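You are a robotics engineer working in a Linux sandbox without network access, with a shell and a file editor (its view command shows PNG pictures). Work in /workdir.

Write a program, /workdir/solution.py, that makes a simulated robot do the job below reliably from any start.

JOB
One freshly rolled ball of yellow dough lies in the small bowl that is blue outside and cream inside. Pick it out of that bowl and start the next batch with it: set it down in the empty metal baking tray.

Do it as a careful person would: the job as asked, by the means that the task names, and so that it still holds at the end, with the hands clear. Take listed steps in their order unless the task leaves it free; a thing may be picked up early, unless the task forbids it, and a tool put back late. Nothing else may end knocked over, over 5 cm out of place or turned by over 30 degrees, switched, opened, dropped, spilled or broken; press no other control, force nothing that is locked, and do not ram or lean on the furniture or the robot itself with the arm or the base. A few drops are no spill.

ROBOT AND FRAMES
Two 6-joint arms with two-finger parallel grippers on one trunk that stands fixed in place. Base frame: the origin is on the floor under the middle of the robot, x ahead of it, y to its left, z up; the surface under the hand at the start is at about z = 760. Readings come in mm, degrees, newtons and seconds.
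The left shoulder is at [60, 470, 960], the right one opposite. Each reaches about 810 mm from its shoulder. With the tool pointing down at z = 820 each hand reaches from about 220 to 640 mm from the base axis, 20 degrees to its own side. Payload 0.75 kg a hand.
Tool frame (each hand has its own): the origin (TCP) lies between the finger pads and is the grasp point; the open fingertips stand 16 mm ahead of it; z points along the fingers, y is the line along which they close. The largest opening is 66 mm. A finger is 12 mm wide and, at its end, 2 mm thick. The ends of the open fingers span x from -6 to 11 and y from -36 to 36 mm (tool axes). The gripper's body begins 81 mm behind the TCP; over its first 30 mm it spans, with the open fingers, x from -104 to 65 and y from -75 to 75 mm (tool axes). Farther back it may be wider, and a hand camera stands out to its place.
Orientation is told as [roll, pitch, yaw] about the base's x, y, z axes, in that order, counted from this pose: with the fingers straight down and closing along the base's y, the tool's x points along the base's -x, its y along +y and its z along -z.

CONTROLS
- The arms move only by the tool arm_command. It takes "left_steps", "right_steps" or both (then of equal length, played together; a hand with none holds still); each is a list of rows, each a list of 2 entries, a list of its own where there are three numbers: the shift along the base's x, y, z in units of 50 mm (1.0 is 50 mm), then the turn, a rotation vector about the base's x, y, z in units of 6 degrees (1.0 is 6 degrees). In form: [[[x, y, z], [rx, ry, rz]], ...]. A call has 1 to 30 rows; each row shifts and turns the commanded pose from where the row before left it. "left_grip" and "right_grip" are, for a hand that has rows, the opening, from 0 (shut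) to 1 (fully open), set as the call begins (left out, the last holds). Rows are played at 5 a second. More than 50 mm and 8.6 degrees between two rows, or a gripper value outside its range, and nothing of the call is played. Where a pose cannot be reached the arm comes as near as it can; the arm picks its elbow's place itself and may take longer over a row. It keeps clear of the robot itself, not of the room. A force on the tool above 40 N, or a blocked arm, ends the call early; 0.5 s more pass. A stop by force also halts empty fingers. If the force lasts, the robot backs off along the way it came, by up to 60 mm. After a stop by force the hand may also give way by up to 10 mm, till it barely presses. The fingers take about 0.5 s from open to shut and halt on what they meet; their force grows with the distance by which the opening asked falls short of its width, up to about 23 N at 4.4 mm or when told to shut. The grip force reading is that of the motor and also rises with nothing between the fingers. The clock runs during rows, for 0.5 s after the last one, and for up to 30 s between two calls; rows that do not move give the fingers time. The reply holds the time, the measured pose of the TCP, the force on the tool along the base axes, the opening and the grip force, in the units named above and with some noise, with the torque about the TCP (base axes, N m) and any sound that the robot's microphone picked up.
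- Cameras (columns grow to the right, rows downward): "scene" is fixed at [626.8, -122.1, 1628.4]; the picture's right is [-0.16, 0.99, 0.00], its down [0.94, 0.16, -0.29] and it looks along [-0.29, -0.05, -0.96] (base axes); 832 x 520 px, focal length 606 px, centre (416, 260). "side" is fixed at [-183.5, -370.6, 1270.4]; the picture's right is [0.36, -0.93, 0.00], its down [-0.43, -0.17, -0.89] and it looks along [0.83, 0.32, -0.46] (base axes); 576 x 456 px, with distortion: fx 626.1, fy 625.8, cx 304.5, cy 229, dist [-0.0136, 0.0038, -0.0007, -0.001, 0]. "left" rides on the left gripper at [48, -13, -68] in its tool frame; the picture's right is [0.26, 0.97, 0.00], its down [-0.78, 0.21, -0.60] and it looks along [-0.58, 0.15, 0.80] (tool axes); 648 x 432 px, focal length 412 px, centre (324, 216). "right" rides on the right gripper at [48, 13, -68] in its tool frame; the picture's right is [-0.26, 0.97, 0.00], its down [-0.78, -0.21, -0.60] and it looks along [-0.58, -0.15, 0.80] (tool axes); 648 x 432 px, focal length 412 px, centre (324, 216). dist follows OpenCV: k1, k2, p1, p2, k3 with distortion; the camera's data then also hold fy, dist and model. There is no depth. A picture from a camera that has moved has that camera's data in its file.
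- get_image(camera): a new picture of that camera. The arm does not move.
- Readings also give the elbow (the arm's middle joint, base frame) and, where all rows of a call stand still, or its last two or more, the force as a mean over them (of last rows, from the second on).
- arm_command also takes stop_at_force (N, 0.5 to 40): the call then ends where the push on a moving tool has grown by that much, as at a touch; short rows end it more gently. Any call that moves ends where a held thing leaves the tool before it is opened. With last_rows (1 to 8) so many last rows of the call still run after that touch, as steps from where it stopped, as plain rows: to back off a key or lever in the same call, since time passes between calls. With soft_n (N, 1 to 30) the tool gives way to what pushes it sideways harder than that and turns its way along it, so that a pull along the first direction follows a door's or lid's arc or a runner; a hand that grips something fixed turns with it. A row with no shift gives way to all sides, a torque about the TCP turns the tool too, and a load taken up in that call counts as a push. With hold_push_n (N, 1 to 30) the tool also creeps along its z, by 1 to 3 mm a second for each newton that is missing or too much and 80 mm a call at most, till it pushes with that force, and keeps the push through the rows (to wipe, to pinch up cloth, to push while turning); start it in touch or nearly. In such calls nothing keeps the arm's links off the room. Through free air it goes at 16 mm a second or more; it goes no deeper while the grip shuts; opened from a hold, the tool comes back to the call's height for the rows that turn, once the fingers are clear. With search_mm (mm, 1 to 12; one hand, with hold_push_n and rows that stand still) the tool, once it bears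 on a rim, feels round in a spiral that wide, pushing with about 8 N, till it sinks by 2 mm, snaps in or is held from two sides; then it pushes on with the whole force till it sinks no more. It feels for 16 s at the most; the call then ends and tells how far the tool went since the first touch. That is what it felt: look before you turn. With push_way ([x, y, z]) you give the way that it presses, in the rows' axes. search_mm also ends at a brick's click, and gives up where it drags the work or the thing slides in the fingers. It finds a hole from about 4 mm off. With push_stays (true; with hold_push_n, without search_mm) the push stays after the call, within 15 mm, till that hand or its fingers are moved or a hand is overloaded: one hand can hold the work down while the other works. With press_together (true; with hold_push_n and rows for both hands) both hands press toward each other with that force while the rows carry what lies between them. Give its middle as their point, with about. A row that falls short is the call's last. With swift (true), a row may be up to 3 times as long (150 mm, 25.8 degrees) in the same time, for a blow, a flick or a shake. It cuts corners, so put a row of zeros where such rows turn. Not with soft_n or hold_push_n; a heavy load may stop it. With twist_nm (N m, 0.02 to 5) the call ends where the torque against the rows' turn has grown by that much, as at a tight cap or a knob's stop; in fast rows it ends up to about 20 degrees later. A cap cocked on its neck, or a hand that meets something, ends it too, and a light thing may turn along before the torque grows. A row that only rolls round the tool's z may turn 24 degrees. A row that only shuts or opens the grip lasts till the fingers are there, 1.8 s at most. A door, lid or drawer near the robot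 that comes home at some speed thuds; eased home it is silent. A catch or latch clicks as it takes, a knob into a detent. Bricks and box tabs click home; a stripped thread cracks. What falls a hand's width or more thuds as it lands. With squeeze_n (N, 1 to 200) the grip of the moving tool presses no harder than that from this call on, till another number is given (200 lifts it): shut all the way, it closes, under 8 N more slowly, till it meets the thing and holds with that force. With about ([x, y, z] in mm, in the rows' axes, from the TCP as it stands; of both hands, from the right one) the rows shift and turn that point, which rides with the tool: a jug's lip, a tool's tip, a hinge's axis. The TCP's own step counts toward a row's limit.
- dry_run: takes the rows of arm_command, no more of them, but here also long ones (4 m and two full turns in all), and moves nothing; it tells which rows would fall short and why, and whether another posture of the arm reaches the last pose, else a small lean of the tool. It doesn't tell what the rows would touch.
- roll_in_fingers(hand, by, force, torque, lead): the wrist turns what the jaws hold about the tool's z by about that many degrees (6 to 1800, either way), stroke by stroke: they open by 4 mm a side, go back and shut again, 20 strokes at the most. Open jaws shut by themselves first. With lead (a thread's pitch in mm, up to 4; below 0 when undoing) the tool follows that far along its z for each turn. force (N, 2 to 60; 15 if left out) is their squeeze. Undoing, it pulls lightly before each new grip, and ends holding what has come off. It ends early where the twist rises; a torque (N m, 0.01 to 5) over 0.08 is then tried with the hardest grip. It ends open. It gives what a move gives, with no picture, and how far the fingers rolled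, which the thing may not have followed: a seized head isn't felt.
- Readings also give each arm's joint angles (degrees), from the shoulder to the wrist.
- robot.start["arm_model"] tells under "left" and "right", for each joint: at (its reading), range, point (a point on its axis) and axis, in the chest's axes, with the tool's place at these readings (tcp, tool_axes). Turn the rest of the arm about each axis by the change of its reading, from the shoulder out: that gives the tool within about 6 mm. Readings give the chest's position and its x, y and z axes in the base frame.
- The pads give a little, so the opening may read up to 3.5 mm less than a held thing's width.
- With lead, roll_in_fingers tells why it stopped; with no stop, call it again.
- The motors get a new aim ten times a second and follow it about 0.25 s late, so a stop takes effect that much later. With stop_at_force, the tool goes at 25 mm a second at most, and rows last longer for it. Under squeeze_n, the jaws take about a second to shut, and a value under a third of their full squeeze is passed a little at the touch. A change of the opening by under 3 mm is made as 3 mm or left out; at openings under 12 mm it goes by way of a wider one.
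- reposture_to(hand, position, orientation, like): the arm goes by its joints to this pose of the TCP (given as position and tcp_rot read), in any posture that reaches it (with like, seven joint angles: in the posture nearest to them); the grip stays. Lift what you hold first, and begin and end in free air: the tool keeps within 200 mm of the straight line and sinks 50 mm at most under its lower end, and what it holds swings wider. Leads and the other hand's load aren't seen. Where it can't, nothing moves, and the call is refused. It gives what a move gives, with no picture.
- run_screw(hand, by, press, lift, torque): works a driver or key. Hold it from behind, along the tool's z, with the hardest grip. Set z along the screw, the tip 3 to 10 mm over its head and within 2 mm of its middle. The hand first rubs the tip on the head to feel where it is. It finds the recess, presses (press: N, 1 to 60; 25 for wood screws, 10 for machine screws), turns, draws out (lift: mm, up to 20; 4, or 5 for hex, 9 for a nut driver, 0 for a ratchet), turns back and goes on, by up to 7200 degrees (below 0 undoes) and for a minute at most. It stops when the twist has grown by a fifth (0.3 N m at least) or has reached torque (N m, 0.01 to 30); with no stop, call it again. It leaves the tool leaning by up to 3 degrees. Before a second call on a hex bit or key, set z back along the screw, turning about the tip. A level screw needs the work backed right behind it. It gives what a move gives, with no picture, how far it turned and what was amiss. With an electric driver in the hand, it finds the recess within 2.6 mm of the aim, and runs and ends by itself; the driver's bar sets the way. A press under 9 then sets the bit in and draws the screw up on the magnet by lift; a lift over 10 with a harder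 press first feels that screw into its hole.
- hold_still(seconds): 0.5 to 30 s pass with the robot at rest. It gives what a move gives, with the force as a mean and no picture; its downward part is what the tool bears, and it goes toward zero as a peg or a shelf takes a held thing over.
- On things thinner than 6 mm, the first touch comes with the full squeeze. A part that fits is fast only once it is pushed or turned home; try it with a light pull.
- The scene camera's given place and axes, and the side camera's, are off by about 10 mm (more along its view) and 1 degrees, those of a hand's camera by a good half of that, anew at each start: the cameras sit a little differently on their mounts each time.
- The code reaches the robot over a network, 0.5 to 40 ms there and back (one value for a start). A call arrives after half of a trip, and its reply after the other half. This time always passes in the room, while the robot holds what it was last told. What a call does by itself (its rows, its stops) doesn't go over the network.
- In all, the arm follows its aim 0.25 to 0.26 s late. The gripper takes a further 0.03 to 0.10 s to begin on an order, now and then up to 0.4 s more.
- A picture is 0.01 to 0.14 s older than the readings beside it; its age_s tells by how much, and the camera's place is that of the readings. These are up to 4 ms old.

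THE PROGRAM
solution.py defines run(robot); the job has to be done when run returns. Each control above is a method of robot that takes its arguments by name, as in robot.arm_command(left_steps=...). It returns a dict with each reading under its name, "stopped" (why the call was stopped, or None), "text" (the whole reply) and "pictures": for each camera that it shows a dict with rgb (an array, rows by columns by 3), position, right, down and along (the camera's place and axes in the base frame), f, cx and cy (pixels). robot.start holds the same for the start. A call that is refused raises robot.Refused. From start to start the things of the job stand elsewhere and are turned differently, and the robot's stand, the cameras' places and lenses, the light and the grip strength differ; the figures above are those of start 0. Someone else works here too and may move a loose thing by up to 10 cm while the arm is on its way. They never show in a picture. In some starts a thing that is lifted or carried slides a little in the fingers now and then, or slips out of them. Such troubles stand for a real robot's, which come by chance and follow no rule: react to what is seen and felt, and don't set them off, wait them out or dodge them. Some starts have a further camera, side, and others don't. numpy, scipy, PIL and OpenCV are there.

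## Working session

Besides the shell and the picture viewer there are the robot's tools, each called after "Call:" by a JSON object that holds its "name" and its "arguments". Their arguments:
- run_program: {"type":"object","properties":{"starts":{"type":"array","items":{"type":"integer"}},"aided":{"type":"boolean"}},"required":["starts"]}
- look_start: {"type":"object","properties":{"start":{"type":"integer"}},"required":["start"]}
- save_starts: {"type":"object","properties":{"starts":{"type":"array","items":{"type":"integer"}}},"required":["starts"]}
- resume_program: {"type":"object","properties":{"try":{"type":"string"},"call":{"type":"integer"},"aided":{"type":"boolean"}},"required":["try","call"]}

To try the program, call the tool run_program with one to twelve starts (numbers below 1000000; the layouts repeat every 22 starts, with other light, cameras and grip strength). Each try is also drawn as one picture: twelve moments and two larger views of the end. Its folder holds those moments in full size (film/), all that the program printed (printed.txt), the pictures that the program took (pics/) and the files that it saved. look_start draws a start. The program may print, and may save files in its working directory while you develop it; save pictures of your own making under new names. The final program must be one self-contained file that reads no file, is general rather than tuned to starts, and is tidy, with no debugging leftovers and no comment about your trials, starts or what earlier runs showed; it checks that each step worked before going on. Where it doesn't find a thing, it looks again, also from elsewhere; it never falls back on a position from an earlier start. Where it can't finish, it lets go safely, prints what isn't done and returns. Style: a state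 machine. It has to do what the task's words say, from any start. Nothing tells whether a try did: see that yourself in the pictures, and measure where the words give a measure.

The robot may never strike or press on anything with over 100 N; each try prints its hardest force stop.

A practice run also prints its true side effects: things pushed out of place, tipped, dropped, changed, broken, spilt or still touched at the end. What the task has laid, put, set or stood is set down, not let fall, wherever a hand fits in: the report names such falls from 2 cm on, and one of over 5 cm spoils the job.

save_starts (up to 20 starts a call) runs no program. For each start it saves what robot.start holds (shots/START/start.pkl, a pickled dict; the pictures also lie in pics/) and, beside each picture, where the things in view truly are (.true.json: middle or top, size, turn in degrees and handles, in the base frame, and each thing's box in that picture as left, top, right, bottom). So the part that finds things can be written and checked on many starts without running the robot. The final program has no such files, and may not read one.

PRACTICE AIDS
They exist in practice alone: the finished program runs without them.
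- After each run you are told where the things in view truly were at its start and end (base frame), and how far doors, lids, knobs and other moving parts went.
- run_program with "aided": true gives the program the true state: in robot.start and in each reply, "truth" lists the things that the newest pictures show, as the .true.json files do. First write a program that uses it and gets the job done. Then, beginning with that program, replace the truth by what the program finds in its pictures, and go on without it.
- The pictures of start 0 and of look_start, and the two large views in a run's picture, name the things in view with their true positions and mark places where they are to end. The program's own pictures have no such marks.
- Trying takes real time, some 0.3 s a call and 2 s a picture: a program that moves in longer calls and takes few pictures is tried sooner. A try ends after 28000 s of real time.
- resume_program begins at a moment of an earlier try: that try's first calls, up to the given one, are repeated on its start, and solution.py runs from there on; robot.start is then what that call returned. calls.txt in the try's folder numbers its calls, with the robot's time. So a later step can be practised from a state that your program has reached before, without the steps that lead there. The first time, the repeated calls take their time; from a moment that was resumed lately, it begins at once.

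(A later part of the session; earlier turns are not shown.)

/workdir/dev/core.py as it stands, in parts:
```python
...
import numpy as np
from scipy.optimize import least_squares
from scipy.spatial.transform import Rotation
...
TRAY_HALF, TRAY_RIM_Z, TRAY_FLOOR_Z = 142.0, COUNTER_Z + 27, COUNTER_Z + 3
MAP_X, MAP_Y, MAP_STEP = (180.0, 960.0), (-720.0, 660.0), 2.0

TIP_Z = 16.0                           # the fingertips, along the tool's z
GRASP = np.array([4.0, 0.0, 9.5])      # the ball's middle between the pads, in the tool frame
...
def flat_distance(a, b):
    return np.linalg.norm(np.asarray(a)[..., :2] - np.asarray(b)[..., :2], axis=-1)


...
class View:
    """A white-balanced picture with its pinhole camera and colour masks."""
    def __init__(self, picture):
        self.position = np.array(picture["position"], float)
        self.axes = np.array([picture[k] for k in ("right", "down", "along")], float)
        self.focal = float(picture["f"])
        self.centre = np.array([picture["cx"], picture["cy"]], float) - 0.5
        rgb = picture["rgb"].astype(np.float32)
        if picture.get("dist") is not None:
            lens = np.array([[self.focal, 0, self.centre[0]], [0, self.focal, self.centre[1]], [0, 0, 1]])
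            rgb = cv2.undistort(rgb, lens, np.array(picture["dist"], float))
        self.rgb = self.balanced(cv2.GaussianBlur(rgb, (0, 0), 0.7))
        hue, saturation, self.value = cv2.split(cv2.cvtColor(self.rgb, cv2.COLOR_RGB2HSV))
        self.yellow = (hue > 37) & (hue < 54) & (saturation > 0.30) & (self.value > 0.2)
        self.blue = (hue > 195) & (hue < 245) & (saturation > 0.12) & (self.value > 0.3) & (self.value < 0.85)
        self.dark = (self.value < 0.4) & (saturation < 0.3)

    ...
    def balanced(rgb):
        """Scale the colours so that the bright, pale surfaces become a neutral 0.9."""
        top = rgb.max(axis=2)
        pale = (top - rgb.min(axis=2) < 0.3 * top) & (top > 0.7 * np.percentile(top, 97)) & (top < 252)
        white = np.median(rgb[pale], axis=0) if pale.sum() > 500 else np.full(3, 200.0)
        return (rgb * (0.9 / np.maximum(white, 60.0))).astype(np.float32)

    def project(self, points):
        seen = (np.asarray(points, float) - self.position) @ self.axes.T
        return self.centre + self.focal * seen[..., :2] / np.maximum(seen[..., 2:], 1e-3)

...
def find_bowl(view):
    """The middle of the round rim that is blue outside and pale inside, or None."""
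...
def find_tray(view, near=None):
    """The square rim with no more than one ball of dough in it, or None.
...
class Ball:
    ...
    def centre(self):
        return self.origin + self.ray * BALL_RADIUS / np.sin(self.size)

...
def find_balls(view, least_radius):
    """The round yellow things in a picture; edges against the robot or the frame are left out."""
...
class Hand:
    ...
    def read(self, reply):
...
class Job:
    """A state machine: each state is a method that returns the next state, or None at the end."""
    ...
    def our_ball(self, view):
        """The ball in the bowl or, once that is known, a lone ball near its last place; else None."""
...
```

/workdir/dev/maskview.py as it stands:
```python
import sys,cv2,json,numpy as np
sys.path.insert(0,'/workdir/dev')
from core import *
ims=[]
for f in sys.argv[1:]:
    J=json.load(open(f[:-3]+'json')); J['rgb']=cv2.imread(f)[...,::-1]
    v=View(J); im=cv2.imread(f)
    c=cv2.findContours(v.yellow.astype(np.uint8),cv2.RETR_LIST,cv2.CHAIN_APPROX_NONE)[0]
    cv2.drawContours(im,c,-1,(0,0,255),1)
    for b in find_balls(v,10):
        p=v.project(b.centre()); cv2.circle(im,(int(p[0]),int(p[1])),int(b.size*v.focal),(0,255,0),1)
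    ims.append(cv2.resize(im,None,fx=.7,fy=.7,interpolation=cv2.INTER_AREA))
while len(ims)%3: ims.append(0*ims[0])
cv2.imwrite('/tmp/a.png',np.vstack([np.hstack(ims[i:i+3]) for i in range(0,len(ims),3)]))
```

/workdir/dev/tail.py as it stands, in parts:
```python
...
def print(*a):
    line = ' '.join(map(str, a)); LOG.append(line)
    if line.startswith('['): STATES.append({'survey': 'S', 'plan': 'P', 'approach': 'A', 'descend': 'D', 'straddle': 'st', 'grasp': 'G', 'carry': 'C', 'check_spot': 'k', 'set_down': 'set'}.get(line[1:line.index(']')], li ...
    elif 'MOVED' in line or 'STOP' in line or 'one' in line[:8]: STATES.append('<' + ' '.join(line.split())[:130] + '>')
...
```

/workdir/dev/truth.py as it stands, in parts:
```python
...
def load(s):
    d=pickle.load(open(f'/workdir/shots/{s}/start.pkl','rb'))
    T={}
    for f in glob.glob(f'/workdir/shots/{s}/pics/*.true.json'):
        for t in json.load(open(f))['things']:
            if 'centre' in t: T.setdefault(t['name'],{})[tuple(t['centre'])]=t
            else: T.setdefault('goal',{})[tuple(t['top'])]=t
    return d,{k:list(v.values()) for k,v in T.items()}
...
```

View /tmp/a.png

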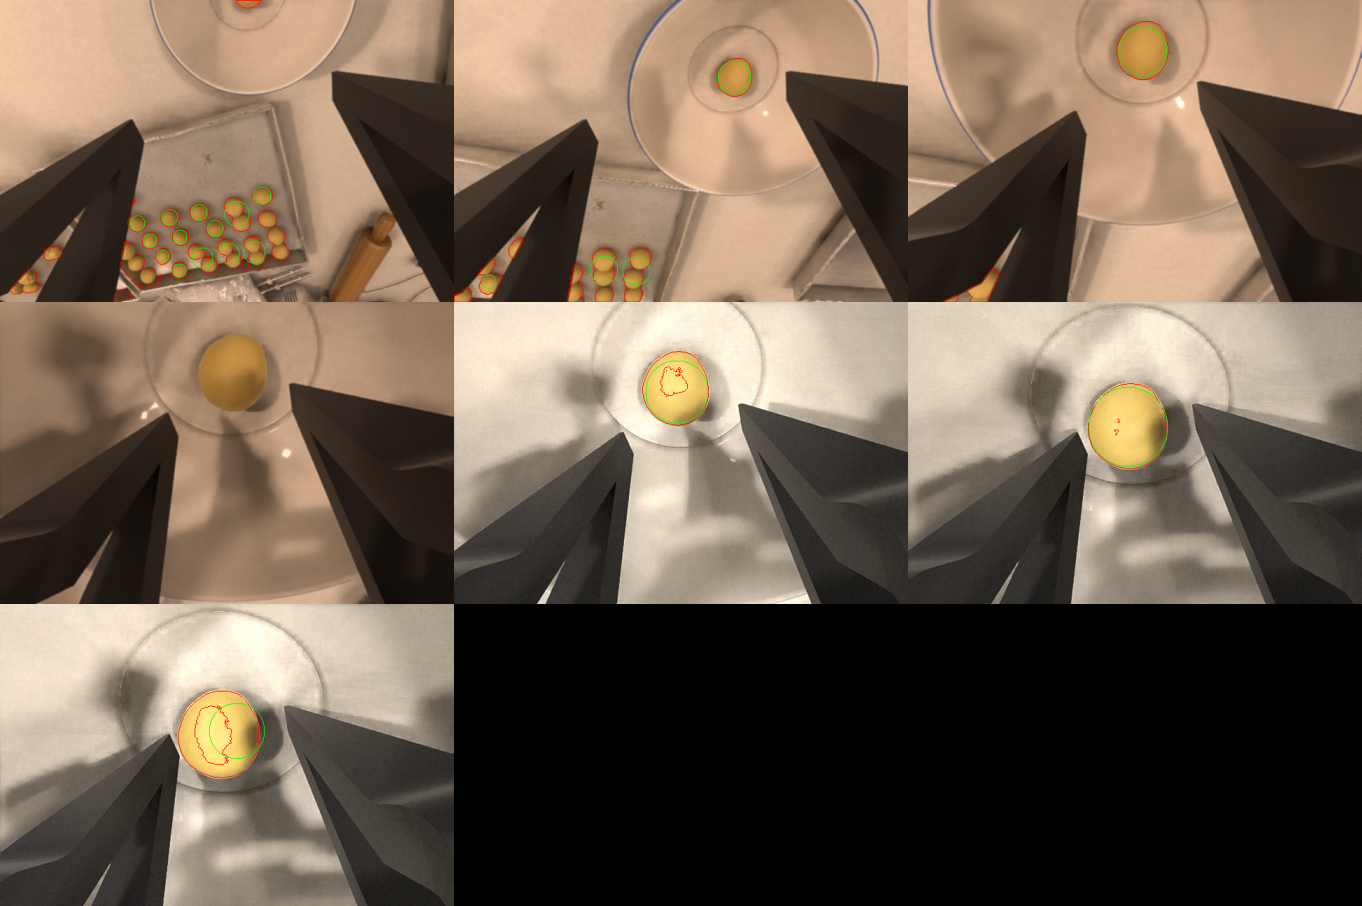

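```bash
cd /workdir && cat > dev/wb1.py <<'E'
import sys,cv2,json,glob,numpy as np
np.set_printoptions(precision=2,suppress=True,linewidth=200)
def info(f):
    rgb=cv2.GaussianBlur(cv2.imread(f)[...,::-1].astype(np.float32),(0,0),0.7)
    top=rgb.max(2)
    bright=(top>0.7*np.percentile(top,97))&(top<252)
    pale=(top-rgb.min(2)<0.3*top)&bright
    w=np.median(rgb[pale],0) if pale.sum()>500 else None
    b=np.median(rgb[bright],0)
    return pale.sum(),bright.sum(),(top>=252).sum(),w,b,1-b.min()/b.max()
for f in sys.argv[1:]: print(f[-32:],*info(f))
E
python dev/wb1.py runs/022_start359289/pics/0[01]*.png runs/022_start368501/pics/0[01]*.png; ls runs/*/pics/*.png | wc -l; nproc
```

```text
22_start359289/pics/000_left.png 96038 96038 0 [152.34 142.8  128.35] [152.34 142.8  128.35] 0.15747893
2_start359289/pics/000_right.png 11778 136097 0 [172.27 145.18 123.55] [204.66 168.45 138.65] 0.32252496
2_start359289/pics/000_scene.png 162395 164830 2 [188.52 175.09 156.2 ] [188.08 174.67 155.84] 0.17142922
22_start359289/pics/000_side.png 93053 95770 0 [163.72 153.29 137.77] [163.29 152.52 136.95] 0.16132146
2_start359289/pics/003_scene.png 176910 179543 2 [191.17 177.69 158.94] [190.75 177.3  158.58] 0.16867507
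2_start359289/pics/006_right.png 10570 171854 32 [175.1  147.95 125.61] [202.76 165.16 135.44] 0.33204484
2_start359289/pics/008_right.png 4748 157084 147 [188.98 159.37 137.28] [197.35 159.64 129.41] 0.34425318
2_start359289/pics/010_right.png 500 135037 109 None [163.19 130.44 103.39] 0.36644673
2_start359289/pics/015_scene.png 176894 179522 4 [191.29 177.83 159.  ] [190.86 177.43 158.64] 0.16882545
2_start359289/pics/017_right.png 10589 171877 28 [172.43 145.67 123.65] [199.05 161.98 132.85] 0.33257788
22_start368501/pics/000_left.png 124813 124813 0 [216.88 207.51 194.58] [216.88 207.51 194.58] 0.10282683
2_start368501/pics/000_right.png 92371 100059 72659 [220.95 210.58 194.39] [219.91 206.9  191.21] 0.13052589
2_start368501/pics/000_scene.png 137277 143565 73718 [213.45 210.02 202.92] [213.51 208.54 200.97] 0.058726132
22_start368501/pics/000_side.png 105286 108185 4335 [226.04 222.99 210.49] [224.92 221.89 208.94] 0.07102132
2_start368501/pics/003_scene.png 167972 173633 40015 [225.78 221.73 213.42] [224.95 220.4  211.97] 0.05772239
2_start368501/pics/005_right.png 102528 108054 94327 [226.12 214.65 195.95] [225.67 212.71 194.48] 0.13820052
2_start368501/pics/008_right.png 128007 132147 40206 [230.49 215.99 194.95] [230.56 215.42 194.4 ] 0.15684474
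2_start368501/pics/010_right.png 113135 118113 24844 [222.81 207.82 187.59] [223.56 207.02 186.49] 0.16580027
2_start368501/pics/012_right.png 104653 112287 5339 [211.08 196.91 178.44] [213.1  196.81 176.28] 0.17279762
2_start368501/pics/015_right.png 100881 105918 16119 [217.82 203.2  184.39] [218.86 202.85 183.06] 0.16354543
2_start368501/pics/019_scene.png 168304 173905 37406 [225.65 221.64 213.36] [224.75 220.26 211.89] 0.057207525
2179
2
```

```bash
cd /workdir && cat > dev/wb2.py <<'E'
import sys,cv2,json,glob,numpy as np
np.set_printoptions(precision=2,suppress=True,linewidth=200)
seen={}
for f in sorted(glob.glob('shots/*/pics/*.png')+glob.glob('runs/*/pics/000_*.png')):
    if 'marked' in f: continue
    import re
    s=re.search(r'(?:shots/|start)(\d+)',f)[1]; cam=f[:-4].split('_')[-1]
    if (s,cam) in seen: continue
    rgb=cv2.imread(f)[...,::-1].astype(np.float32)
    top=rgb.max(2); m=(top>np.median(top))&(top<252)
    if m.sum()<100: m=top>=np.median(top)
    w=np.median(rgb[m],0); seen[s,cam]=(w[0]/w[1],w[2]/w[1],w[1],(top>=252).mean())
for cam in ('scene','side','left','right'):
    A=np.array([v for k,v in seen.items() if k[1]==cam]); print(cam,len(A))
    for i,n in enumerate(('r/g','b/g','g','clip')): print('  ',n,np.percentile(A[:,i],[0,5,25,50,75,95,100]))
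print(sorted([(round(v[3],2),k) for k,v in seen.items()])[-12:])
print(sorted([(round(v[2]),k) for k,v in seen.items()])[:8])
print(sorted([(round(v[0]/v[1],2),k) for k,v in seen.items()])[:6],sorted([(round(v[0]/v[1],2),k) for k,v in seen.items()])[-6:])
E
python dev/wb2.py; ls shots/0/pics
```

```text
scene 77
   r/g [0.83 0.97 0.99 1.01 1.03 1.06 1.09]
   b/g [0.89 0.9  0.93 0.95 0.97 1.   1.02]
   g [143.  150.  166.  180.  195.  209.2 227. ]
   clip [0.   0.   0.   0.   0.01 0.14 0.27]
side 77
   r/g [0.93 0.97 0.99 1.02 1.04 1.08 1.14]
   b/g [0.85 0.89 0.93 0.95 0.97 1.   1.01]
   g [142.  156.6 171.  181.  195.  204.4 213. ]
   clip [0.   0.   0.   0.   0.03 0.1  0.26]
left 77
   r/g [0.93 0.96 0.98 1.01 1.03 1.07 1.11]
   b/g [0.88 0.89 0.93 0.95 0.98 1.   1.04]
   g [129. 149. 164. 173. 186. 202. 207.]
   clip [0.   0.   0.   0.   0.   0.04 0.06]
right 77
   r/g [0.95 0.97 1.01 1.02 1.05 1.08 1.21]
   b/g [0.82 0.88 0.91 0.94 0.95 0.99 1.01]
   g [147.  168.  183.  200.  213.  223.4 233. ]
   clip [0.   0.   0.   0.   0.   0.19 0.27]
[(np.float64(0.15), ('52', 'right')), (np.float64(0.16), ('777777', 'right')), (np.float64(0.17), ('38', 'scene')), (np.float64(0.18), ('1002', 'right')), (np.float64(0.18), ('368501', 'scene')), (np.float64(0.18), ('64', 'right')), (np.float64(0.19), ('12', 'right')), (np.float64(0.22), ('26', 'right')), (np.float64(0.26), ('12', 'side')), (np.float64(0.27), ('32', 'right')), (np.float64(0.27), ('368501', 'right')), (np.float64(0.27), ('50', 'scene'))]
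[(129, ('359289', 'left')), (141, ('9', 'left')), (142, ('359289', 'side')), (142, ('888801', 'left')), (143, ('55', 'scene')), (145, ('777777', 'left')), (146, ('27', 'scene')), (147, ('24', 'right'))]
[(np.float32(0.82), ('53', 'scene')), (np.float32(0.88), ('123457', 'scene')), (np.float32(0.91), ('10', 'left')), (np.float32(0.92), ('70013', 'left')), (np.float32(0.94), ('51', 'side')), (np.float32(0.95), ('2347', 'side'))] [(np.float32(1.24), ('23', 'right')), (np.float32(1.24), ('777777', 'side')), (np.float32(1.25), ('764416', 'left')), (np.float32(1.26), ('47', 'right')), (np.float32(1.34), ('1002', 'side')), (np.float32(1.48), ('359289', 'right'))]
000_left.json
000_left.png
000_left.true.json
000_right.json
000_right.png
000_right.true.json
000_scene.json
000_scene.png
000_scene.true.json
000_side.json
000_side.png
000_side.true.json
```

```bash
cd /workdir && cp dev/core.py dev/core_v1.py && python - <<'E'
s=open('dev/core.py').read()
old=s[s.index("        self.rgb = self.balanced(cv2.GaussianBlur"):s.index("    def project(self, points):")]
new='''        rgb = cv2.GaussianBlur(rgb, (0, 0), 0.7)
        burnt = rgb.max(axis=2) > 248
        self.rgb = rgb * np.float32(0.9 / self.white(rgb, burnt))
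        hue, saturation, self.value = cv2.split(cv2.cvtColor(self.rgb, cv2.COLOR_RGB2HSV))
        # Where the red channel is burnt out, yellow comes out greener and paler.
        self.yellow = (hue > 37) & (self.value > 0.2) & np.where(burnt, (hue < 80) & (saturation > 0.15),
                                                                 (hue < 58) & (saturation > 0.30))
        self.blue = (hue > 195) & (hue < 245) & (saturation > 0.12) & (self.value > 0.3) & (self.value < 0.85)
        self.dark = (self.value < 0.4) & (saturation < 0.3)

    @staticmethod
    def white(rgb, burnt):
        """The colour of the bright, pale surfaces; pale is judged against the picture's own colour cast."""
        top = rgb.max(axis=2)
        usable = ~burnt if burnt.mean() < 0.9 else np.ones_like(burnt)
        cast = np.maximum(np.median(rgb[usable & (top >= np.median(top[usable]))], axis=0), 1.0)
        even = rgb / cast
        pale = usable & (even.min(axis=2) > 0.75 * even.max(axis=2)) & (top > 0.7 * np.percentile(top, 97))
        return np.maximum(np.median(rgb[pale], axis=0) if pale.sum() > 500 else cast, 30.0)

'''
open('dev/core.py','w').write(s.replace(old,new))
E
cat > dev/reg_ball.py <<'E'
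"""old vs new ball fits on all saved hand pictures"""
import sys,cv2,json,glob,pickle,numpy as np
from multiprocessing import Pool
sys.path.insert(0,'/workdir/dev'); cv2.setNumThreads(1)
import core, core_v1
def pic(f):
    J=json.load(open(f[:-3]+'json')); J['rgb']=cv2.imread(f)[...,::-1]; return J
def fits(m,J):
    v=m.View(J); return [(*v.project(b.centre()),b.size*v.focal,b.oval) for b in m.find_balls(v,10) if b.size*v.focal>20]
def job(f):
    J=pic(f); return f,fits(core_v1,J),fits(core,J)
if __name__=='__main__':
    F=[f for f in sorted(glob.glob('runs/*/pics/*_left.png')+glob.glob('runs/*/pics/*_right.png')) if '/000_' not in f]
    R=Pool(2).map(job,F,8); pickle.dump(R,open('/tmp/reg.pkl','wb'))
    n=0;D=[]
    for f,a,b in R:
        a=max(a,key=lambda x:x[2],default=None); b=max(b,key=lambda x:x[2],default=None)
        if a is None and b is None: continue
        n+=1
        if a is None or b is None or np.hypot(a[0]-b[0],a[1]-b[1])>0.05*b[2] or abs(a[2]/b[2]-1)>0.025: print(f,a and np.round(a,2),b and np.round(b,2))
        else: D.append(b[2]/a[2])
    print(len(F),n,np.percentile(D,[0,5,50,95,100]))
E
time python dev/reg_ball.py
```

```text
runs/022_start359289/pics/010_right.png None [332.55 102.44  47.91   1.11]
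runs/022_start359289/pics/022_right.png None [328.24 106.81  48.06   1.11]
runs/022_start359289/pics/034_right.png None [330.28 104.27  47.68   1.11]
runs/022_start359289/pics/046_right.png None [332.39 112.2   47.3    1.11]
runs/022_start359289/pics/058_right.png None [331.42 105.26  47.78   1.11]
runs/022_start359289/pics/070_right.png None [331.42 112.    47.32   1.11]
runs/022_start359289/pics/082_right.png None [328.24 102.87  47.62   1.11]
runs/022_start359289/pics/094_right.png None [330.15 112.96  47.81   1.11]
runs/022_start359289/pics/108_right.png None [329.56 148.84  57.27   1.11]
runs/022_start359289/pics/122_right.png None [328.96 149.55  57.35   1.11]
runs/022_start368501/pics/010_right.png [318.58 128.22  45.1    1.07] [317.18 124.96  47.51   1.1 ]
runs/022_start368501/pics/015_right.png [338.23 181.8   40.45   2.  ] [313.53 186.89  59.21   1.07]
runs/022_start368501/pics/047_right.png [332.99 205.88  51.73   1.26] [326.68 201.97  56.24   1.15]
1337 1312 [0.98039064 0.99971111 1.         1.00000343 1.00251946]
real	1m39.382s
user	2m58.027s
sys	0m14.535s
```

```bash
cd /workdir && cat dev/test_hold.py; cat runs/022_start368501/pics/015_right.json; ls dev; head -20 runs/022_start368501/calls.txt | cut -c1-200
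```

```text
# offline check of the holding measure on logged pictures
import sys,glob,json,re,cv2,numpy as np
sys.path.insert(0,'dev'); import core
from core import *
res=[]
for d in sorted(glob.glob(sys.argv[1])):
    try: log=open(d+'/log.txt').read().split('\n')
    except: continue
    calls=[l.split() for l in open(d+'/calls.txt')]
    imgs=[int(c[0]) for c in calls if c[-1]=='get_image']
    files=[f for f in sorted(glob.glob(d+'/pics/*.png')) if '/000_' not in f]
    if len(files)!=len(imgs): print('mismatch',d,len(files),len(imgs)); continue
    F=dict(zip(imgs,files)); gap=pos=None
    for l in log:
        m=re.match(r'\s+#\d+ \S+ (\w) \[(.*?)\].*gap (\S+)',l)
        if m: gap=float(m[3]); pos=np.array(m[2].split(),float)
        m=re.match(r'\s+holds#(\d+) (\w+) T (?:\[(.*?)\])?',l)
        if m:
            f=F[int(m[1])]; held=bool(m[3]) and np.linalg.norm(np.array(m[3].split(),float)-pos)<30
            side='left' if 'left' in f else 'right'; sg=-1 if side=='left' else 1
            pic=dict(rgb=cv2.imread(f)[...,::-1],f=json.load(open(f[:-3]+'json'))['f'],cx=324,cy=216,position=[48,13*sg,-68],right=[-.26*sg,.97,0],down=[-.78,-.21*sg,-.6],along=[-.58,-.15*sg,.8])
            v=View(pic)
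            between=np.array([[GRASP+[x,0,z] for x in range(-8,9)] for z in range(-6,8)])
            y=cv2.morphologyEx(v.yellow.astype(np.uint8),cv2.MORPH_CLOSE,square(9))
            r=v.sample(cv2.distanceTransform(y,cv2.DIST_L2,5),between).max()
            res.append((held,2*r/v.focal*np.linalg.norm(GRASP-v.position)/min(gap,23),f))
H=sorted((r[1],r[2]) for r in res if r[0]); N=sorted((r[1],r[2]) for r in res if not r[0])
print(len(H),'held lowest',[(round(a,2),b) for a,b in H[:5]],'median',np.median([h[0] for h in H]))
print(len(N),'not held highest',[(round(a,2),b) for a,b in N[-5:]])
{"position": [356.4, -341.8, 854.0], "right": [-0.1109, 0.9938, 0.0004], "down": [0.7885, 0.0878, 0.6087], "along": [0.6049, 0.0678, -0.7934], "f": 412.2, "cx": 324.0, "cy": 216.0, "age_s": 0.028}col.py
core.py
core_v1.py
exp_head.py
faults.py
fing.py
m1.png
m2.png
maskview.py
mont.py
p1_vision.py
p2_hand.py
reg_ball.py
show.py
stats.py
t_cal.py
t_vis.py
tail.py
test_hold.py
truth.py
wb1.py
wb2.py
x1.py
1 1.7 s arm_command
2 4.9 s arm_command
3 4.9 s get_image
4 9.5 s arm_command
5 9.5 s get_image
6 12.3 s arm_command
7 12.3 s get_image
8 14.2 s arm_command
9 14.2 s get_image
10 16.4 s arm_command
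11 16.4 s get_image
12 17.9 s arm_command
13 17.9 s get_image
14 19.3 s arm_command
15 20.1 s arm_command
16 21.8 s arm_command
17 21.8 s get_image
18 26.0 s arm_command
19 26.0 s get_image
20 28.5 s arm_command
```

```bash
cd /workdir && cat > dev/degrade.py <<'E'
import cv2,numpy as np,json
def pic(f):
    J=json.load(open(f[:-3]+'json')); J['rgb']=cv2.imread(f)[...,::-1]; return J
def degrade(J,seed):
    """push the picture to a white drawn from beyond the range seen so far"""
    r=np.random.default_rng(seed); rgb=J['rgb'].astype(np.float32)
    top=rgb.max(2); w=np.median(rgb[top>=np.median(top)],0)
    warm=r.uniform(-0.22,0.28); tint=r.uniform(-0.08,0.08)
    g=np.exp([warm+tint,0,-0.06-0.8*warm+tint])/(w/w[1]); e=r.uniform(0.62,1.3)
    if w[1]*e>255: e=255/w[1]
    b=r.uniform(0.01,1.3); n=r.uniform(0,6)
    out=cv2.GaussianBlur(rgb*np.float32(g*e),(0,0),b)+r.normal(0,n,rgb.shape)
    return {**J,'rgb':np.clip(out,0,255).astype(np.uint8)},'warm %.2f tint %.2f white %.0f blur %.1f noise %.1f'%(warm,tint,w[1]*e,b,n)
E
cat > dev/stress_ball.py <<'E'
import sys,cv2,glob,pickle,numpy as np
from multiprocessing import Pool
sys.path.insert(0,'/workdir/dev'); cv2.setNumThreads(1)
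import core
from degrade import *
def fits(J):
    v=core.View(J); return [(*v.project(b.centre()),b.size*v.focal,b.oval) for b in core.find_balls(v,10)]
def job(a):
    i,(f,_,b)=a; b=max(b,key=lambda x:x[2]); J,txt=degrade(pic(f),i)
    c=min(fits(J),key=lambda x:np.hypot(x[0]-b[0],x[1]-b[1]),default=None)
    if c is None or np.hypot(c[0]-b[0],c[1]-b[1])>0.1*b[2] or abs(c[2]/b[2]-1)>0.05:
        cv2.imwrite('/tmp/deg/%d.png'%i,J['rgb'][...,::-1]); json.dump({k:v for k,v in J.items() if k!='rgb'},open('/tmp/deg/%d.json'%i,'w'))
        return '%d %s %s %s %s'%(i,f[5:],txt,np.round(b,1),c and np.round(c,1))
if __name__=='__main__':
    import os; os.system('rm -rf /tmp/deg; mkdir -p /tmp/deg')
    R=[r for r in pickle.load(open('/tmp/reg.pkl','rb')) if r[2] and max(x[2] for x in r[2])<64]
    out=[o for o in Pool(2).map(job,list(enumerate(R)),8) if o]
    print(len(R),len(out)); print('\n'.join(out[:60]))
E
time python dev/stress_ball.py
```

```text
1194 9
170 009_start1/pics/005_right.png warm 0.17 tint 0.07 white 255 blur 1.3 noise 1.1 [390.1 138.   22.4   1.1] [304.7 403.9  11.1   1.2]
179 009_start5/pics/008_right.png warm 0.24 tint 0.07 white 224 blur 0.2 noise 4.4 [331.4  82.2  34.8   1.1] [326.   89.3  30.3   1.2]
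576 018_start25/pics/060_right.png warm 0.19 tint 0.06 white 251 blur 0.1 noise 2.4 [327.1  33.8  31.6   1.1] [330.1  41.7  27.7   1.2]
832 020_start64/pics/061_left.png warm 0.28 tint -0.07 white 255 blur 1.1 noise 3.1 [327.2 134.6  47.6   1.1] [332.2 126.5  42.    1.4]
855 020_start777777/pics/032_right.png warm 0.27 tint -0.02 white 238 blur 0.7 noise 3.9 [300.7 150.3  57.3   1.1] [295.2 153.9  59.7   1.3]
905 021_start45/pics/052_right.png warm 0.26 tint 0.04 white 70 blur 0.0 noise 2.4 [316.2 168.3  60.7   1.3] [313.5 161.3  65.3   1.1]
1101 022_start368501/pics/015_right.png warm 0.22 tint -0.07 white 238 blur 1.2 noise 2.9 [313.5 186.9  59.2   1.1] [347.4 181.5  32.5   2.6]
1113 022_start42025/pics/062_left.png warm 0.27 tint -0.07 white 236 blur 0.9 noise 2.8 [350.   78.4  34.9   1.1] [353.   75.6  32.9   1.1]
1169 022_start764416/pics/035_right.png warm -0.13 tint 0.08 white 232 blur 0.6 noise 5.1 [313.7 156.3  55.9   1.2] [310.5 139.2  64.6   1.6]
real	1m27.735s
user	2m42.398s
sys	0m9.413s
```

```bash
cd /workdir && python dev/maskview.py /tmp/deg/{170,179,576,832,855,905,1101,1113,1169}.png
```

```text
(no output)
```

View /tmp/a.png

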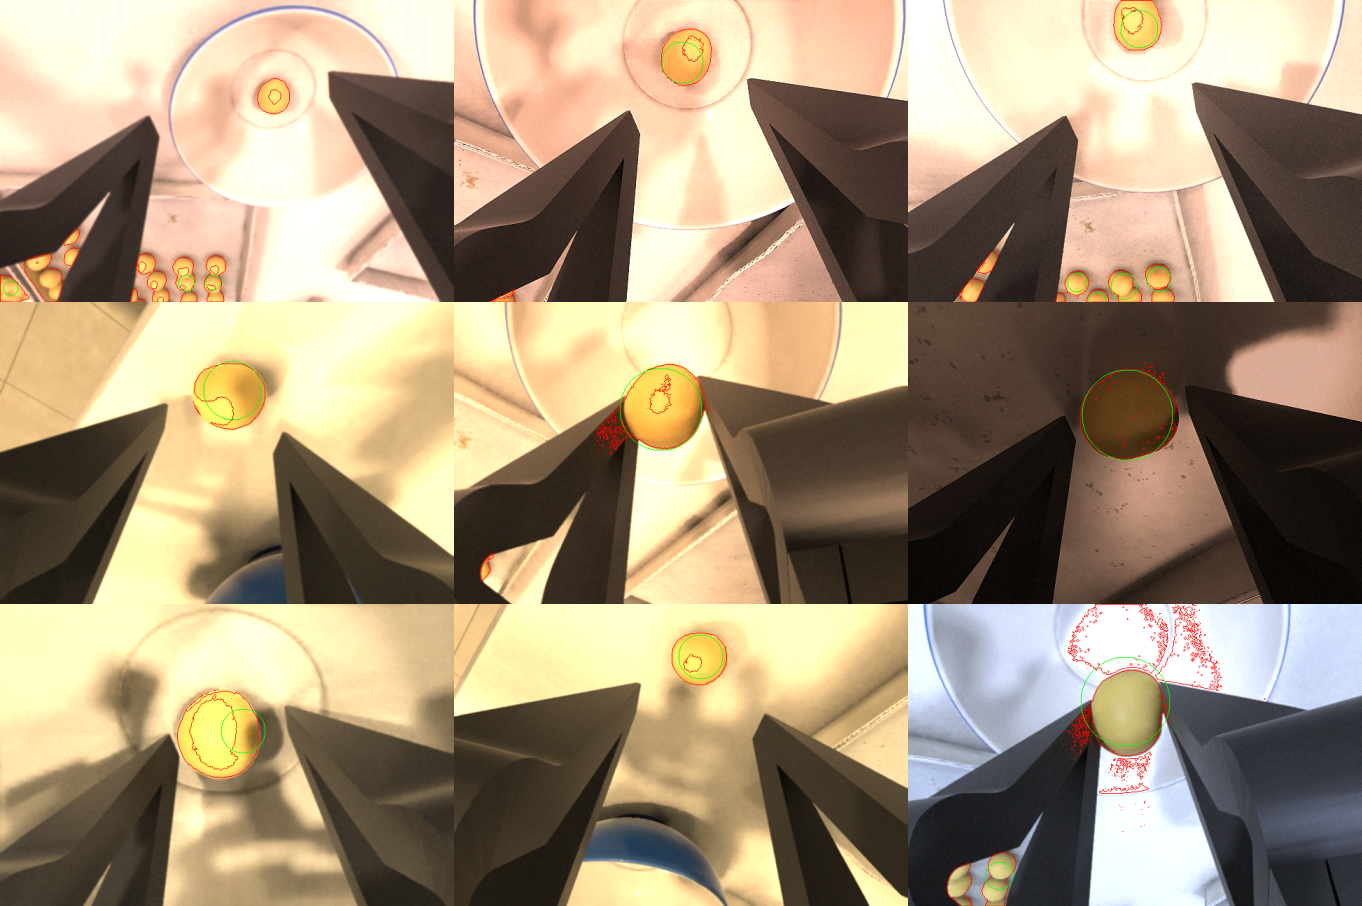

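```bash
cd /workdir && python - <<'E'
s=open('dev/core.py').read()
old=s[s.index("        rgb = cv2.GaussianBlur(rgb, (0, 0), 0.7)"):s.index("    def project(self, points):")]
new='''        rgb = cv2.GaussianBlur(rgb, (0, 0), 0.7)
        gains = np.float32(0.9 / self.white(rgb))
        self.rgb = rgb * gains
        # One ceiling for all channels keeps burnt-out white from taking on a hue, and yellow from turning green.
        even = np.minimum(self.rgb, BURNT_OUT * gains.min())
        hue, saturation, self.value = cv2.split(cv2.cvtColor(even, cv2.COLOR_RGB2HSV))
        self.yellow = (hue > 37) & (hue < 62) & (saturation > 0.30) & (self.value > 0.2)
        self.blue = (hue > 195) & (hue < 245) & (saturation > 0.12) & (self.value > 0.3) & (self.value < 0.85)
        self.dark = (self.value < 0.4) & (saturation < 0.3)

    @staticmethod
    def white(rgb):
        """The colour of the bright, pale surfaces; pale is judged against the picture's own colour cast."""
        top = rgb.max(axis=2)
        usable = top <= max(BURNT_OUT, np.percentile(top, 10))
        cast = np.maximum(np.median(rgb[usable & (top >= np.median(top[usable]))], axis=0), 30.0)
        shares = rgb / cast
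        pale = usable & (shares.min(axis=2) > 0.75 * shares.max(axis=2)) & (top > 0.7 * np.percentile(top, 97))
        return np.maximum(np.median(rgb[pale], axis=0), 30.0) if pale.sum() > 500 else cast

'''
s=s.replace(old,new)
s=s.replace("MAP_X, MAP_Y, MAP_STEP = (180.0, 960.0), (-720.0, 660.0), 2.0\n","MAP_X, MAP_Y, MAP_STEP = (180.0, 960.0), (-720.0, 660.0), 2.0\nBURNT_OUT = 250                        # the pixel value from which a colour channel is over-exposed\n")
open('dev/core.py','w').write(s)
E
time python dev/reg_ball.py; time python dev/stress_ball.py
```

```text
runs/022_start359289/pics/010_right.png None [332.55 102.44  47.91   1.11]
runs/022_start359289/pics/022_right.png None [328.24 106.81  48.06   1.11]
runs/022_start359289/pics/034_right.png None [330.28 104.27  47.68   1.11]
runs/022_start359289/pics/046_right.png None [332.39 112.2   47.3    1.11]
runs/022_start359289/pics/058_right.png None [331.42 105.26  47.78   1.11]
runs/022_start359289/pics/070_right.png None [331.42 112.    47.32   1.11]
runs/022_start359289/pics/082_right.png None [328.24 102.87  47.62   1.11]
runs/022_start359289/pics/094_right.png None [330.15 112.96  47.81   1.11]
runs/022_start359289/pics/108_right.png None [329.56 148.84  57.27   1.11]
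runs/022_start359289/pics/122_right.png None [328.96 149.55  57.35   1.11]
runs/022_start368501/pics/010_right.png [318.58 128.22  45.1    1.07] [317.18 124.96  47.5    1.1 ]
runs/022_start368501/pics/015_right.png [338.23 181.8   40.45   2.  ] [313.54 186.92  59.19   1.07]
runs/022_start368501/pics/047_right.png [332.99 205.88  51.73   1.26] [326.72 201.96  56.27   1.14]
1337 1312 [0.98039064 0.99973837 1.         1.         1.00229598]
1194 13
170 009_start1/pics/005_right.png warm 0.17 tint 0.07 white 255 blur 1.3 noise 1.1 [390.1 138.   22.4   1.1] [270.1 429.   11.    1.3]
179 009_start5/pics/008_right.png warm 0.24 tint 0.07 white 224 blur 0.2 noise 4.4 [331.4  82.2  34.8   1.1] [325.7  89.7  29.3   1.2]
318 010_start16/pics/047_left.png warm 0.26 tint 0.04 white 255 blur 0.1 noise 2.7 [293.9  90.4  24.6   1.1] [296.3  91.1  22.7   1. ]
576 018_start25/pics/060_right.png warm 0.19 tint 0.06 white 251 blur 0.1 noise 2.4 [327.1  33.8  31.6   1.1] [357.  390.3  13.    1.5]
588 018_start25/pics/132_right.png warm 0.28 tint 0.08 white 203 blur 0.1 noise 6.0 [294.2  49.1  32.8   1.1] [287.3  47.5  28.8   1.2]
623 019_start32/pics/008_right.png warm -0.20 tint 0.06 white 251 blur 1.1 noise 1.1 [323.5  79.1  34.    1.1] [321.8  82.4  30.8   1. ]
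693 019_start37/pics/062_left.png warm 0.24 tint -0.06 white 229 blur 0.7 noise 3.0 [332.2  87.9  33.    1.2] [333.9  85.5  31.3   1.2]
764 020_start123457/pics/062_left.png warm 0.27 tint 0.04 white 190 blur 0.0 noise 3.6 [334.8  83.2  34.    1.2] [336.5  80.3  32.    1.3]
832 020_start64/pics/061_left.png warm 0.28 tint -0.07 white 255 blur 1.1 noise 3.1 [327.2 134.6  47.6   1.1] [333.3 126.5  40.7   1.4]
855 020_start777777/pics/032_right.png warm 0.27 tint -0.02 white 238 blur 0.7 noise 3.9 [300.7 150.3  57.3   1.1] [295.2 154.8  59.4   1.3]
905 021_start45/pics/052_right.png warm 0.26 tint 0.04 white 70 blur 0.0 noise 2.4 [316.2 168.3  60.7   1.3] [313.5 161.3  65.3   1.1]
1101 022_start368501/pics/015_right.png warm 0.22 tint -0.07 white 238 blur 1.2 noise 2.9 [313.5 186.9  59.2   1.1] [348.4 184.4  31.4   2.5]
1113 022_start42025/pics/062_left.png warm 0.27 tint -0.07 white 236 blur 0.9 noise 2.8 [350.   78.4  34.9   1.1] [353.3  77.2  32.5   1.1]
real	1m38.871s
user	2m57.199s
sys	0m17.474s

real	1m12.181s
user	2m14.756s
sys	0m7.524s
```

```bash
cd /workdir && python dev/maskview.py /tmp/deg/{170,179,576,588,623,693,764,832,1101}.png; python - <<'E'
import sys; sys.path.insert(0,'dev')
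from core import *; from degrade import *
for i,(x,y) in {170:(390,138),179:(345,68),576:(325,25),1101:(300,185),588:(300,45)}.items():
    J=pic('/tmp/deg/%d.png'%i); v=View(J); r=cv2.GaussianBlur(J['rgb'].astype(np.float32),(0,0),.7); w=View.white(r)
    g=0.9/w; e=np.minimum(r*g,250*g.min()).astype(np.float32)
    print(i,w,r[y,x],cv2.cvtColor(e,cv2.COLOR_RGB2HSV)[y,x])
E
```

```text
170 [230.60287 181.48749 154.43034] [254.99998 237.31645 128.80446] [59.999966    0.23065174  0.97570336]
179 [228.60068 171.30116 142.35315] [254.99998 229.46916 111.59816] [59.999973    0.28315133  0.98424906]
576 [211.78287 163.06915 124.48187] [254.99998 244.53816 136.65265] [59.999905    0.07004333  1.0624089 ]
1101 [218.62364 188.11014 139.37991] [254.99998 254.99998 140.48392] [59.999943    0.11857875  1.029166  ]
588 [225.67917  156.41812  124.899734] [254.99998  191.71916  101.435165] [59.999973    0.26687413  0.9969905 ]
```

View /tmp/a.png

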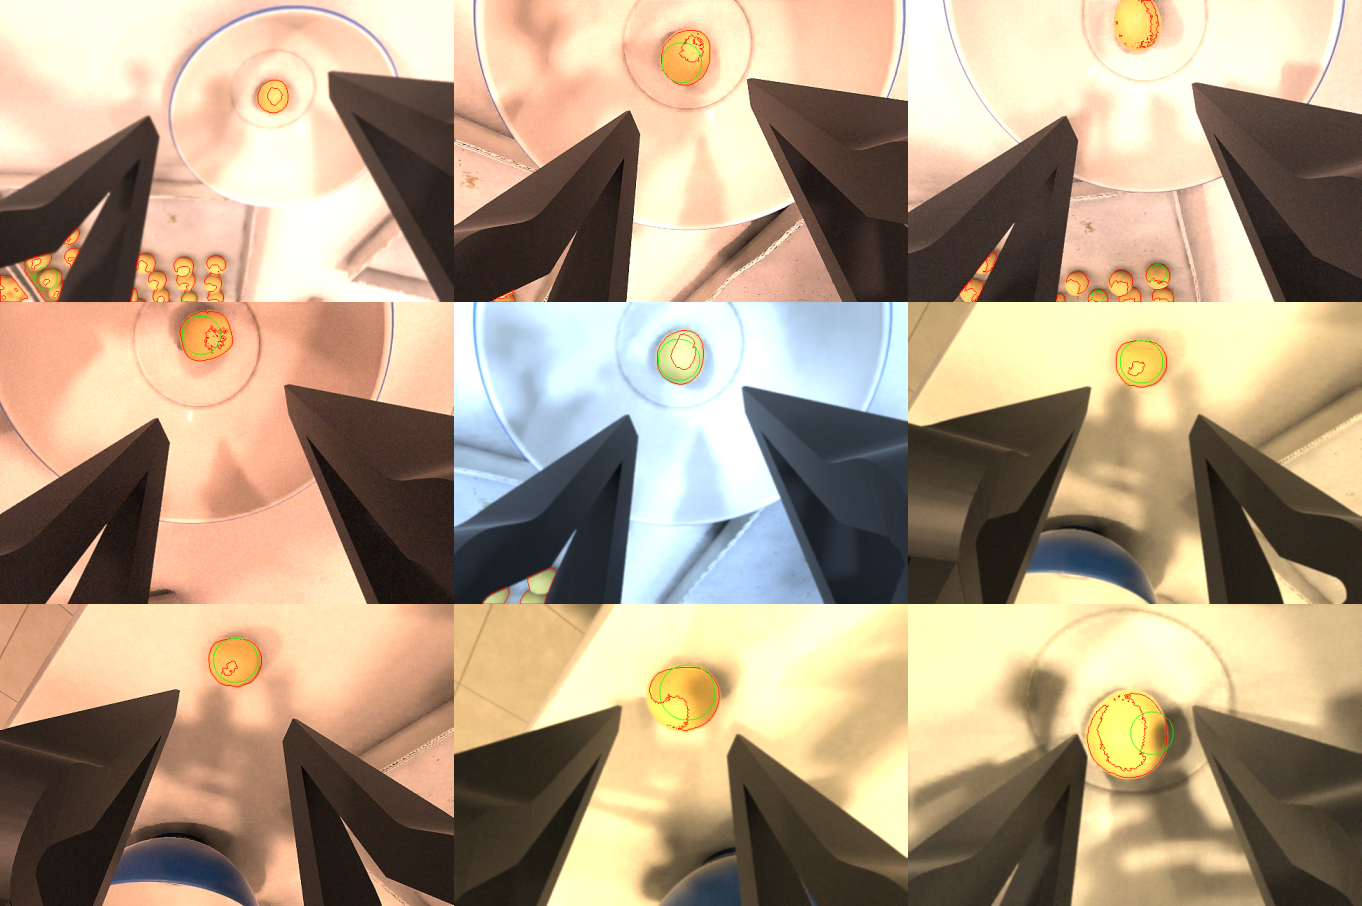

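```bash
cd /workdir && python - <<'E'
s=open('dev/core.py').read()
old=s[s.index("        gains = np.float32(0.9 / self.white(rgb))"):s.index("        self.blue = (hue > 195)")]
new='''        self.rgb = rgb * np.float32(0.9 / self.white(rgb))
        hue, saturation, self.value = cv2.split(cv2.cvtColor(self.rgb, cv2.COLOR_RGB2HSV))
        # In a highlight the dough's red burns out, so that it looks greener there, or just pale.
        greenest = np.where(rgb[..., 0] < BURNT_OUT, 58, 120)
        self.yellow = binary_fill_holes((hue > 37) & (hue < greenest) & (saturation > 0.30) & (self.value > 0.2))
'''
s=s.replace(old,new).replace("from scipy.optimize import","from scipy.ndimage import binary_fill_holes\nfrom scipy.optimize import")
open('dev/core.py','w').write(s)
E
time python dev/reg_ball.py; time python dev/stress_ball.py
```

```text
runs/005_start0/pics/023_right.png [339.57 161.78  70.17   2.56] [342.39 162.92  72.32   2.34]
runs/020_start600100/pics/008_left.png [331.81 393.29  37.37   2.34] [336.16 393.67  36.08   2.12]
runs/022_start359289/pics/010_right.png None [332.55 102.44  47.91   1.11]
runs/022_start359289/pics/022_right.png None [328.24 106.81  48.06   1.11]
runs/022_start359289/pics/034_right.png None [330.28 104.27  47.68   1.11]
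runs/022_start359289/pics/046_right.png None [332.39 112.2   47.3    1.11]
runs/022_start359289/pics/058_right.png None [331.42 105.26  47.78   1.11]
runs/022_start359289/pics/070_right.png None [331.42 112.    47.32   1.11]
runs/022_start359289/pics/082_right.png None [328.24 102.87  47.62   1.11]
runs/022_start359289/pics/094_right.png None [330.15 112.96  47.81   1.11]
runs/022_start359289/pics/108_right.png None [329.56 148.84  57.27   1.11]
runs/022_start359289/pics/122_right.png None [328.96 149.55  57.35   1.11]
runs/022_start368501/pics/010_right.png [318.58 128.22  45.1    1.07] [317.18 124.96  47.5    1.1 ]
runs/022_start368501/pics/015_right.png [338.23 181.8   40.45   2.  ] [313.54 186.92  59.19   1.07]
runs/022_start368501/pics/047_right.png [332.99 205.88  51.73   1.26] [326.72 201.96  56.27   1.14]
runs/022_start42025/pics/060_left.png [394.17   9.    26.42   1.03] [490.42 421.17  27.12   1.15]
runs/022_start764416/pics/088_left.png [309.75 195.6   65.86   1.04] [307.3  195.    67.85   1.13]
1337 1312 [0.98039064 0.99973785 1.         1.00010297 1.02553957]
1186 5
806 020_start600100/pics/006_left.png warm 0.01 tint -0.05 white 173 blur 0.6 noise 3.9 [407.  353.8  30.3   1.4] [410.1 352.1  29.4   1.1]
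807 020_start600100/pics/008_left.png warm 0.13 tint 0.06 white 159 blur 1.0 noise 3.1 [336.2 393.7  36.1   2.1] [331.1 390.5  37.9   2.1]
896 021_start45/pics/050_right.png warm 0.22 tint -0.03 white 125 blur 0.9 noise 3.3 [319.  154.3  57.4   1.3] [318.5 148.4  60.9   1.1]
897 021_start45/pics/052_right.png warm 0.11 tint -0.03 white 90 blur 0.2 noise 5.2 [316.2 168.3  60.7   1.3] [312.9 160.5  65.8   1.1]
1104 022_start42025/pics/060_left.png warm -0.18 tint -0.08 white 207 blur 1.0 noise 2.9 [490.4 421.2  27.1   1.1] [406.1 413.4  10.2   1.1]
real	1m43.281s
user	3m6.470s
sys	0m16.436s

real	1m17.748s
user	2m27.033s
sys	0m5.746s
```

```bash
cd /workdir && python dev/maskview.py runs/020_start600100/pics/00[68]_left.png runs/022_start42025/pics/060_left.png runs/021_start45/pics/05[02]_right.png runs/022_start764416/pics/088_left.png
```

```text
(no output)
```

View /tmp/a.png

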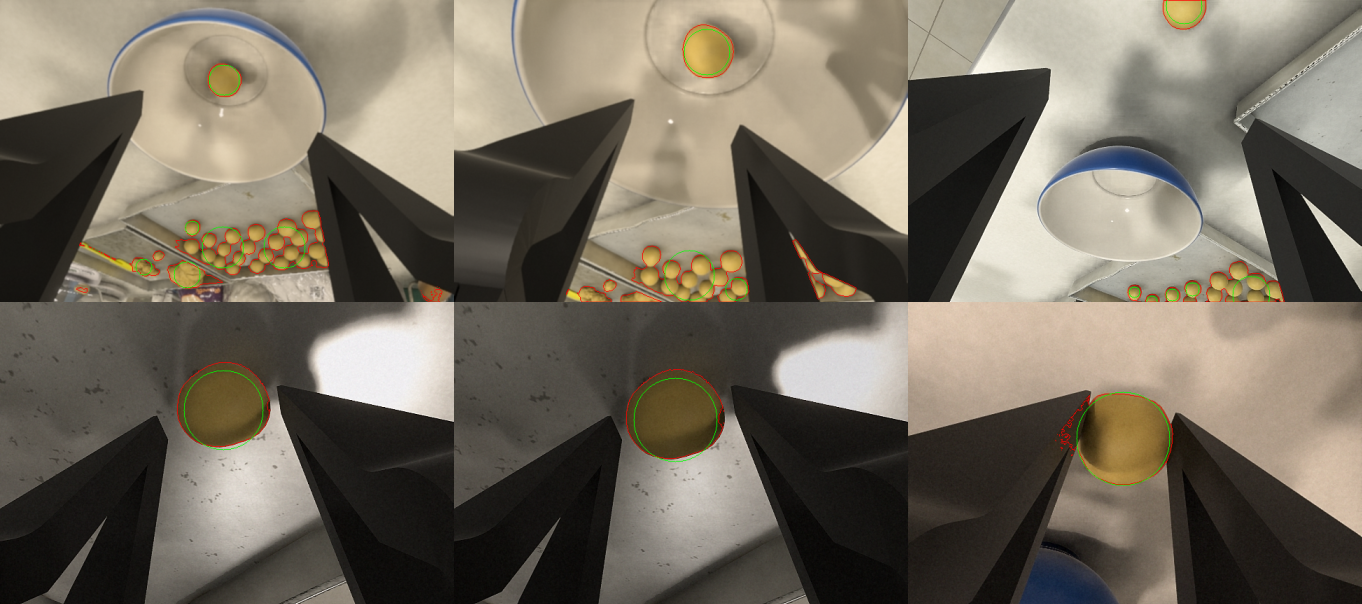

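```bash
cd /workdir && cat > dev/stress_scene.py <<'E'
import sys,cv2,glob,pickle,json,numpy as np
from multiprocessing import Pool
sys.path.insert(0,'/workdir/dev'); cv2.setNumThreads(1)
import core
from degrade import *
def find(J):
    v=core.View(J); j=core.Job.__new__(core.Job); j.ball=None; j.other_dough=[]
    j.bowl=core.find_bowl(v); t=core.find_tray(v); return j.bowl,t,j.our_ball(v)
def job(a):
    i,f=a; J=pic(f); b0,t0,d0=find(J); out=[]
    if b0 is None or t0 is None or d0 is None: return ['%s BASE %s %s %s'%(f,b0,t0 and t0.support,d0)]
    for k in range(3):
        K,txt=degrade(J,i*10+k); b,t,d=find(K)
        e=[None if x is None else round(float(core.flat_distance(x,y))) for x,y in ((b,b0),(t and t.middle,t0.middle),(d,d0))]
        if any(x is None or x>12 for x in e):
            n=i*10+k; cv2.imwrite('/tmp/deg/%d.png'%n,K['rgb'][...,::-1]); json.dump({k:v for k,v in K.items() if k!='rgb'},open('/tmp/deg/%d.json'%n,'w'))
            out.append('%d %s %s %s %.2f'%(n,f[5:],txt,e,t.support if t else 0))
    return out
if __name__=='__main__':
    import os; os.system('rm -rf /tmp/deg; mkdir -p /tmp/deg')
    F=[]
    for d in sorted(glob.glob('runs/01[69]_*')+glob.glob('runs/02*')):
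        S=[f for f in sorted(glob.glob(d+'/pics/*_scene.png')) if '/000_' not in f]
        if S: F.append(S[0])
    out=sum(Pool(2).map(job,list(enumerate(F)),2),[])
    print(len(F)*3,len(out)); print('\n'.join(out[:60]))
E
time python dev/stress_scene.py
```

```text
165 11
50 016_start27/pics/004_scene.png warm 0.17 tint 0.05 white 161 blur 1.3 noise 1.4 [6, 18, 0] 0.89
51 016_start27/pics/004_scene.png warm 0.25 tint -0.03 white 129 blur 0.3 noise 4.7 [0, 14, 0] 0.85
52 016_start27/pics/004_scene.png warm 0.09 tint 0.01 white 158 blur 0.0 noise 3.3 [0, 17, 0] 0.83
60 016_start28/pics/003_scene.png warm -0.06 tint -0.08 white 131 blur 1.3 noise 5.2 [0, 14, 0] 0.70
101 019_start32/pics/003_scene.png warm 0.25 tint -0.02 white 227 blur 0.8 noise 1.8 [2, 17, 0] 0.80
160 019_start38/pics/003_scene.png warm 0.06 tint 0.01 white 209 blur 0.8 noise 3.8 [0, 14, 0] 0.86
161 019_start38/pics/003_scene.png warm 0.01 tint 0.04 white 189 blur 0.3 noise 3.5 [0, 14, 0] 0.86
210 020_start123457/pics/003_scene.png warm 0.14 tint 0.03 white 188 blur 0.8 noise 0.1 [2, 14, 0] 0.71
211 020_start123457/pics/003_scene.png warm 0.00 tint -0.02 white 159 blur 0.8 noise 1.9 [2, 14, 0] 0.71
212 020_start123457/pics/003_scene.png warm 0.07 tint -0.03 white 197 blur 1.0 noise 1.0 [2, 14, 0] 0.73
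262 020_start600100/pics/003_scene.png warm 0.20 tint 0.01 white 255 blur 1.0 noise 5.3 [None, 0, None] 0.92
real	6m13.305s
user	11m47.698s
sys	0m2.778s
```

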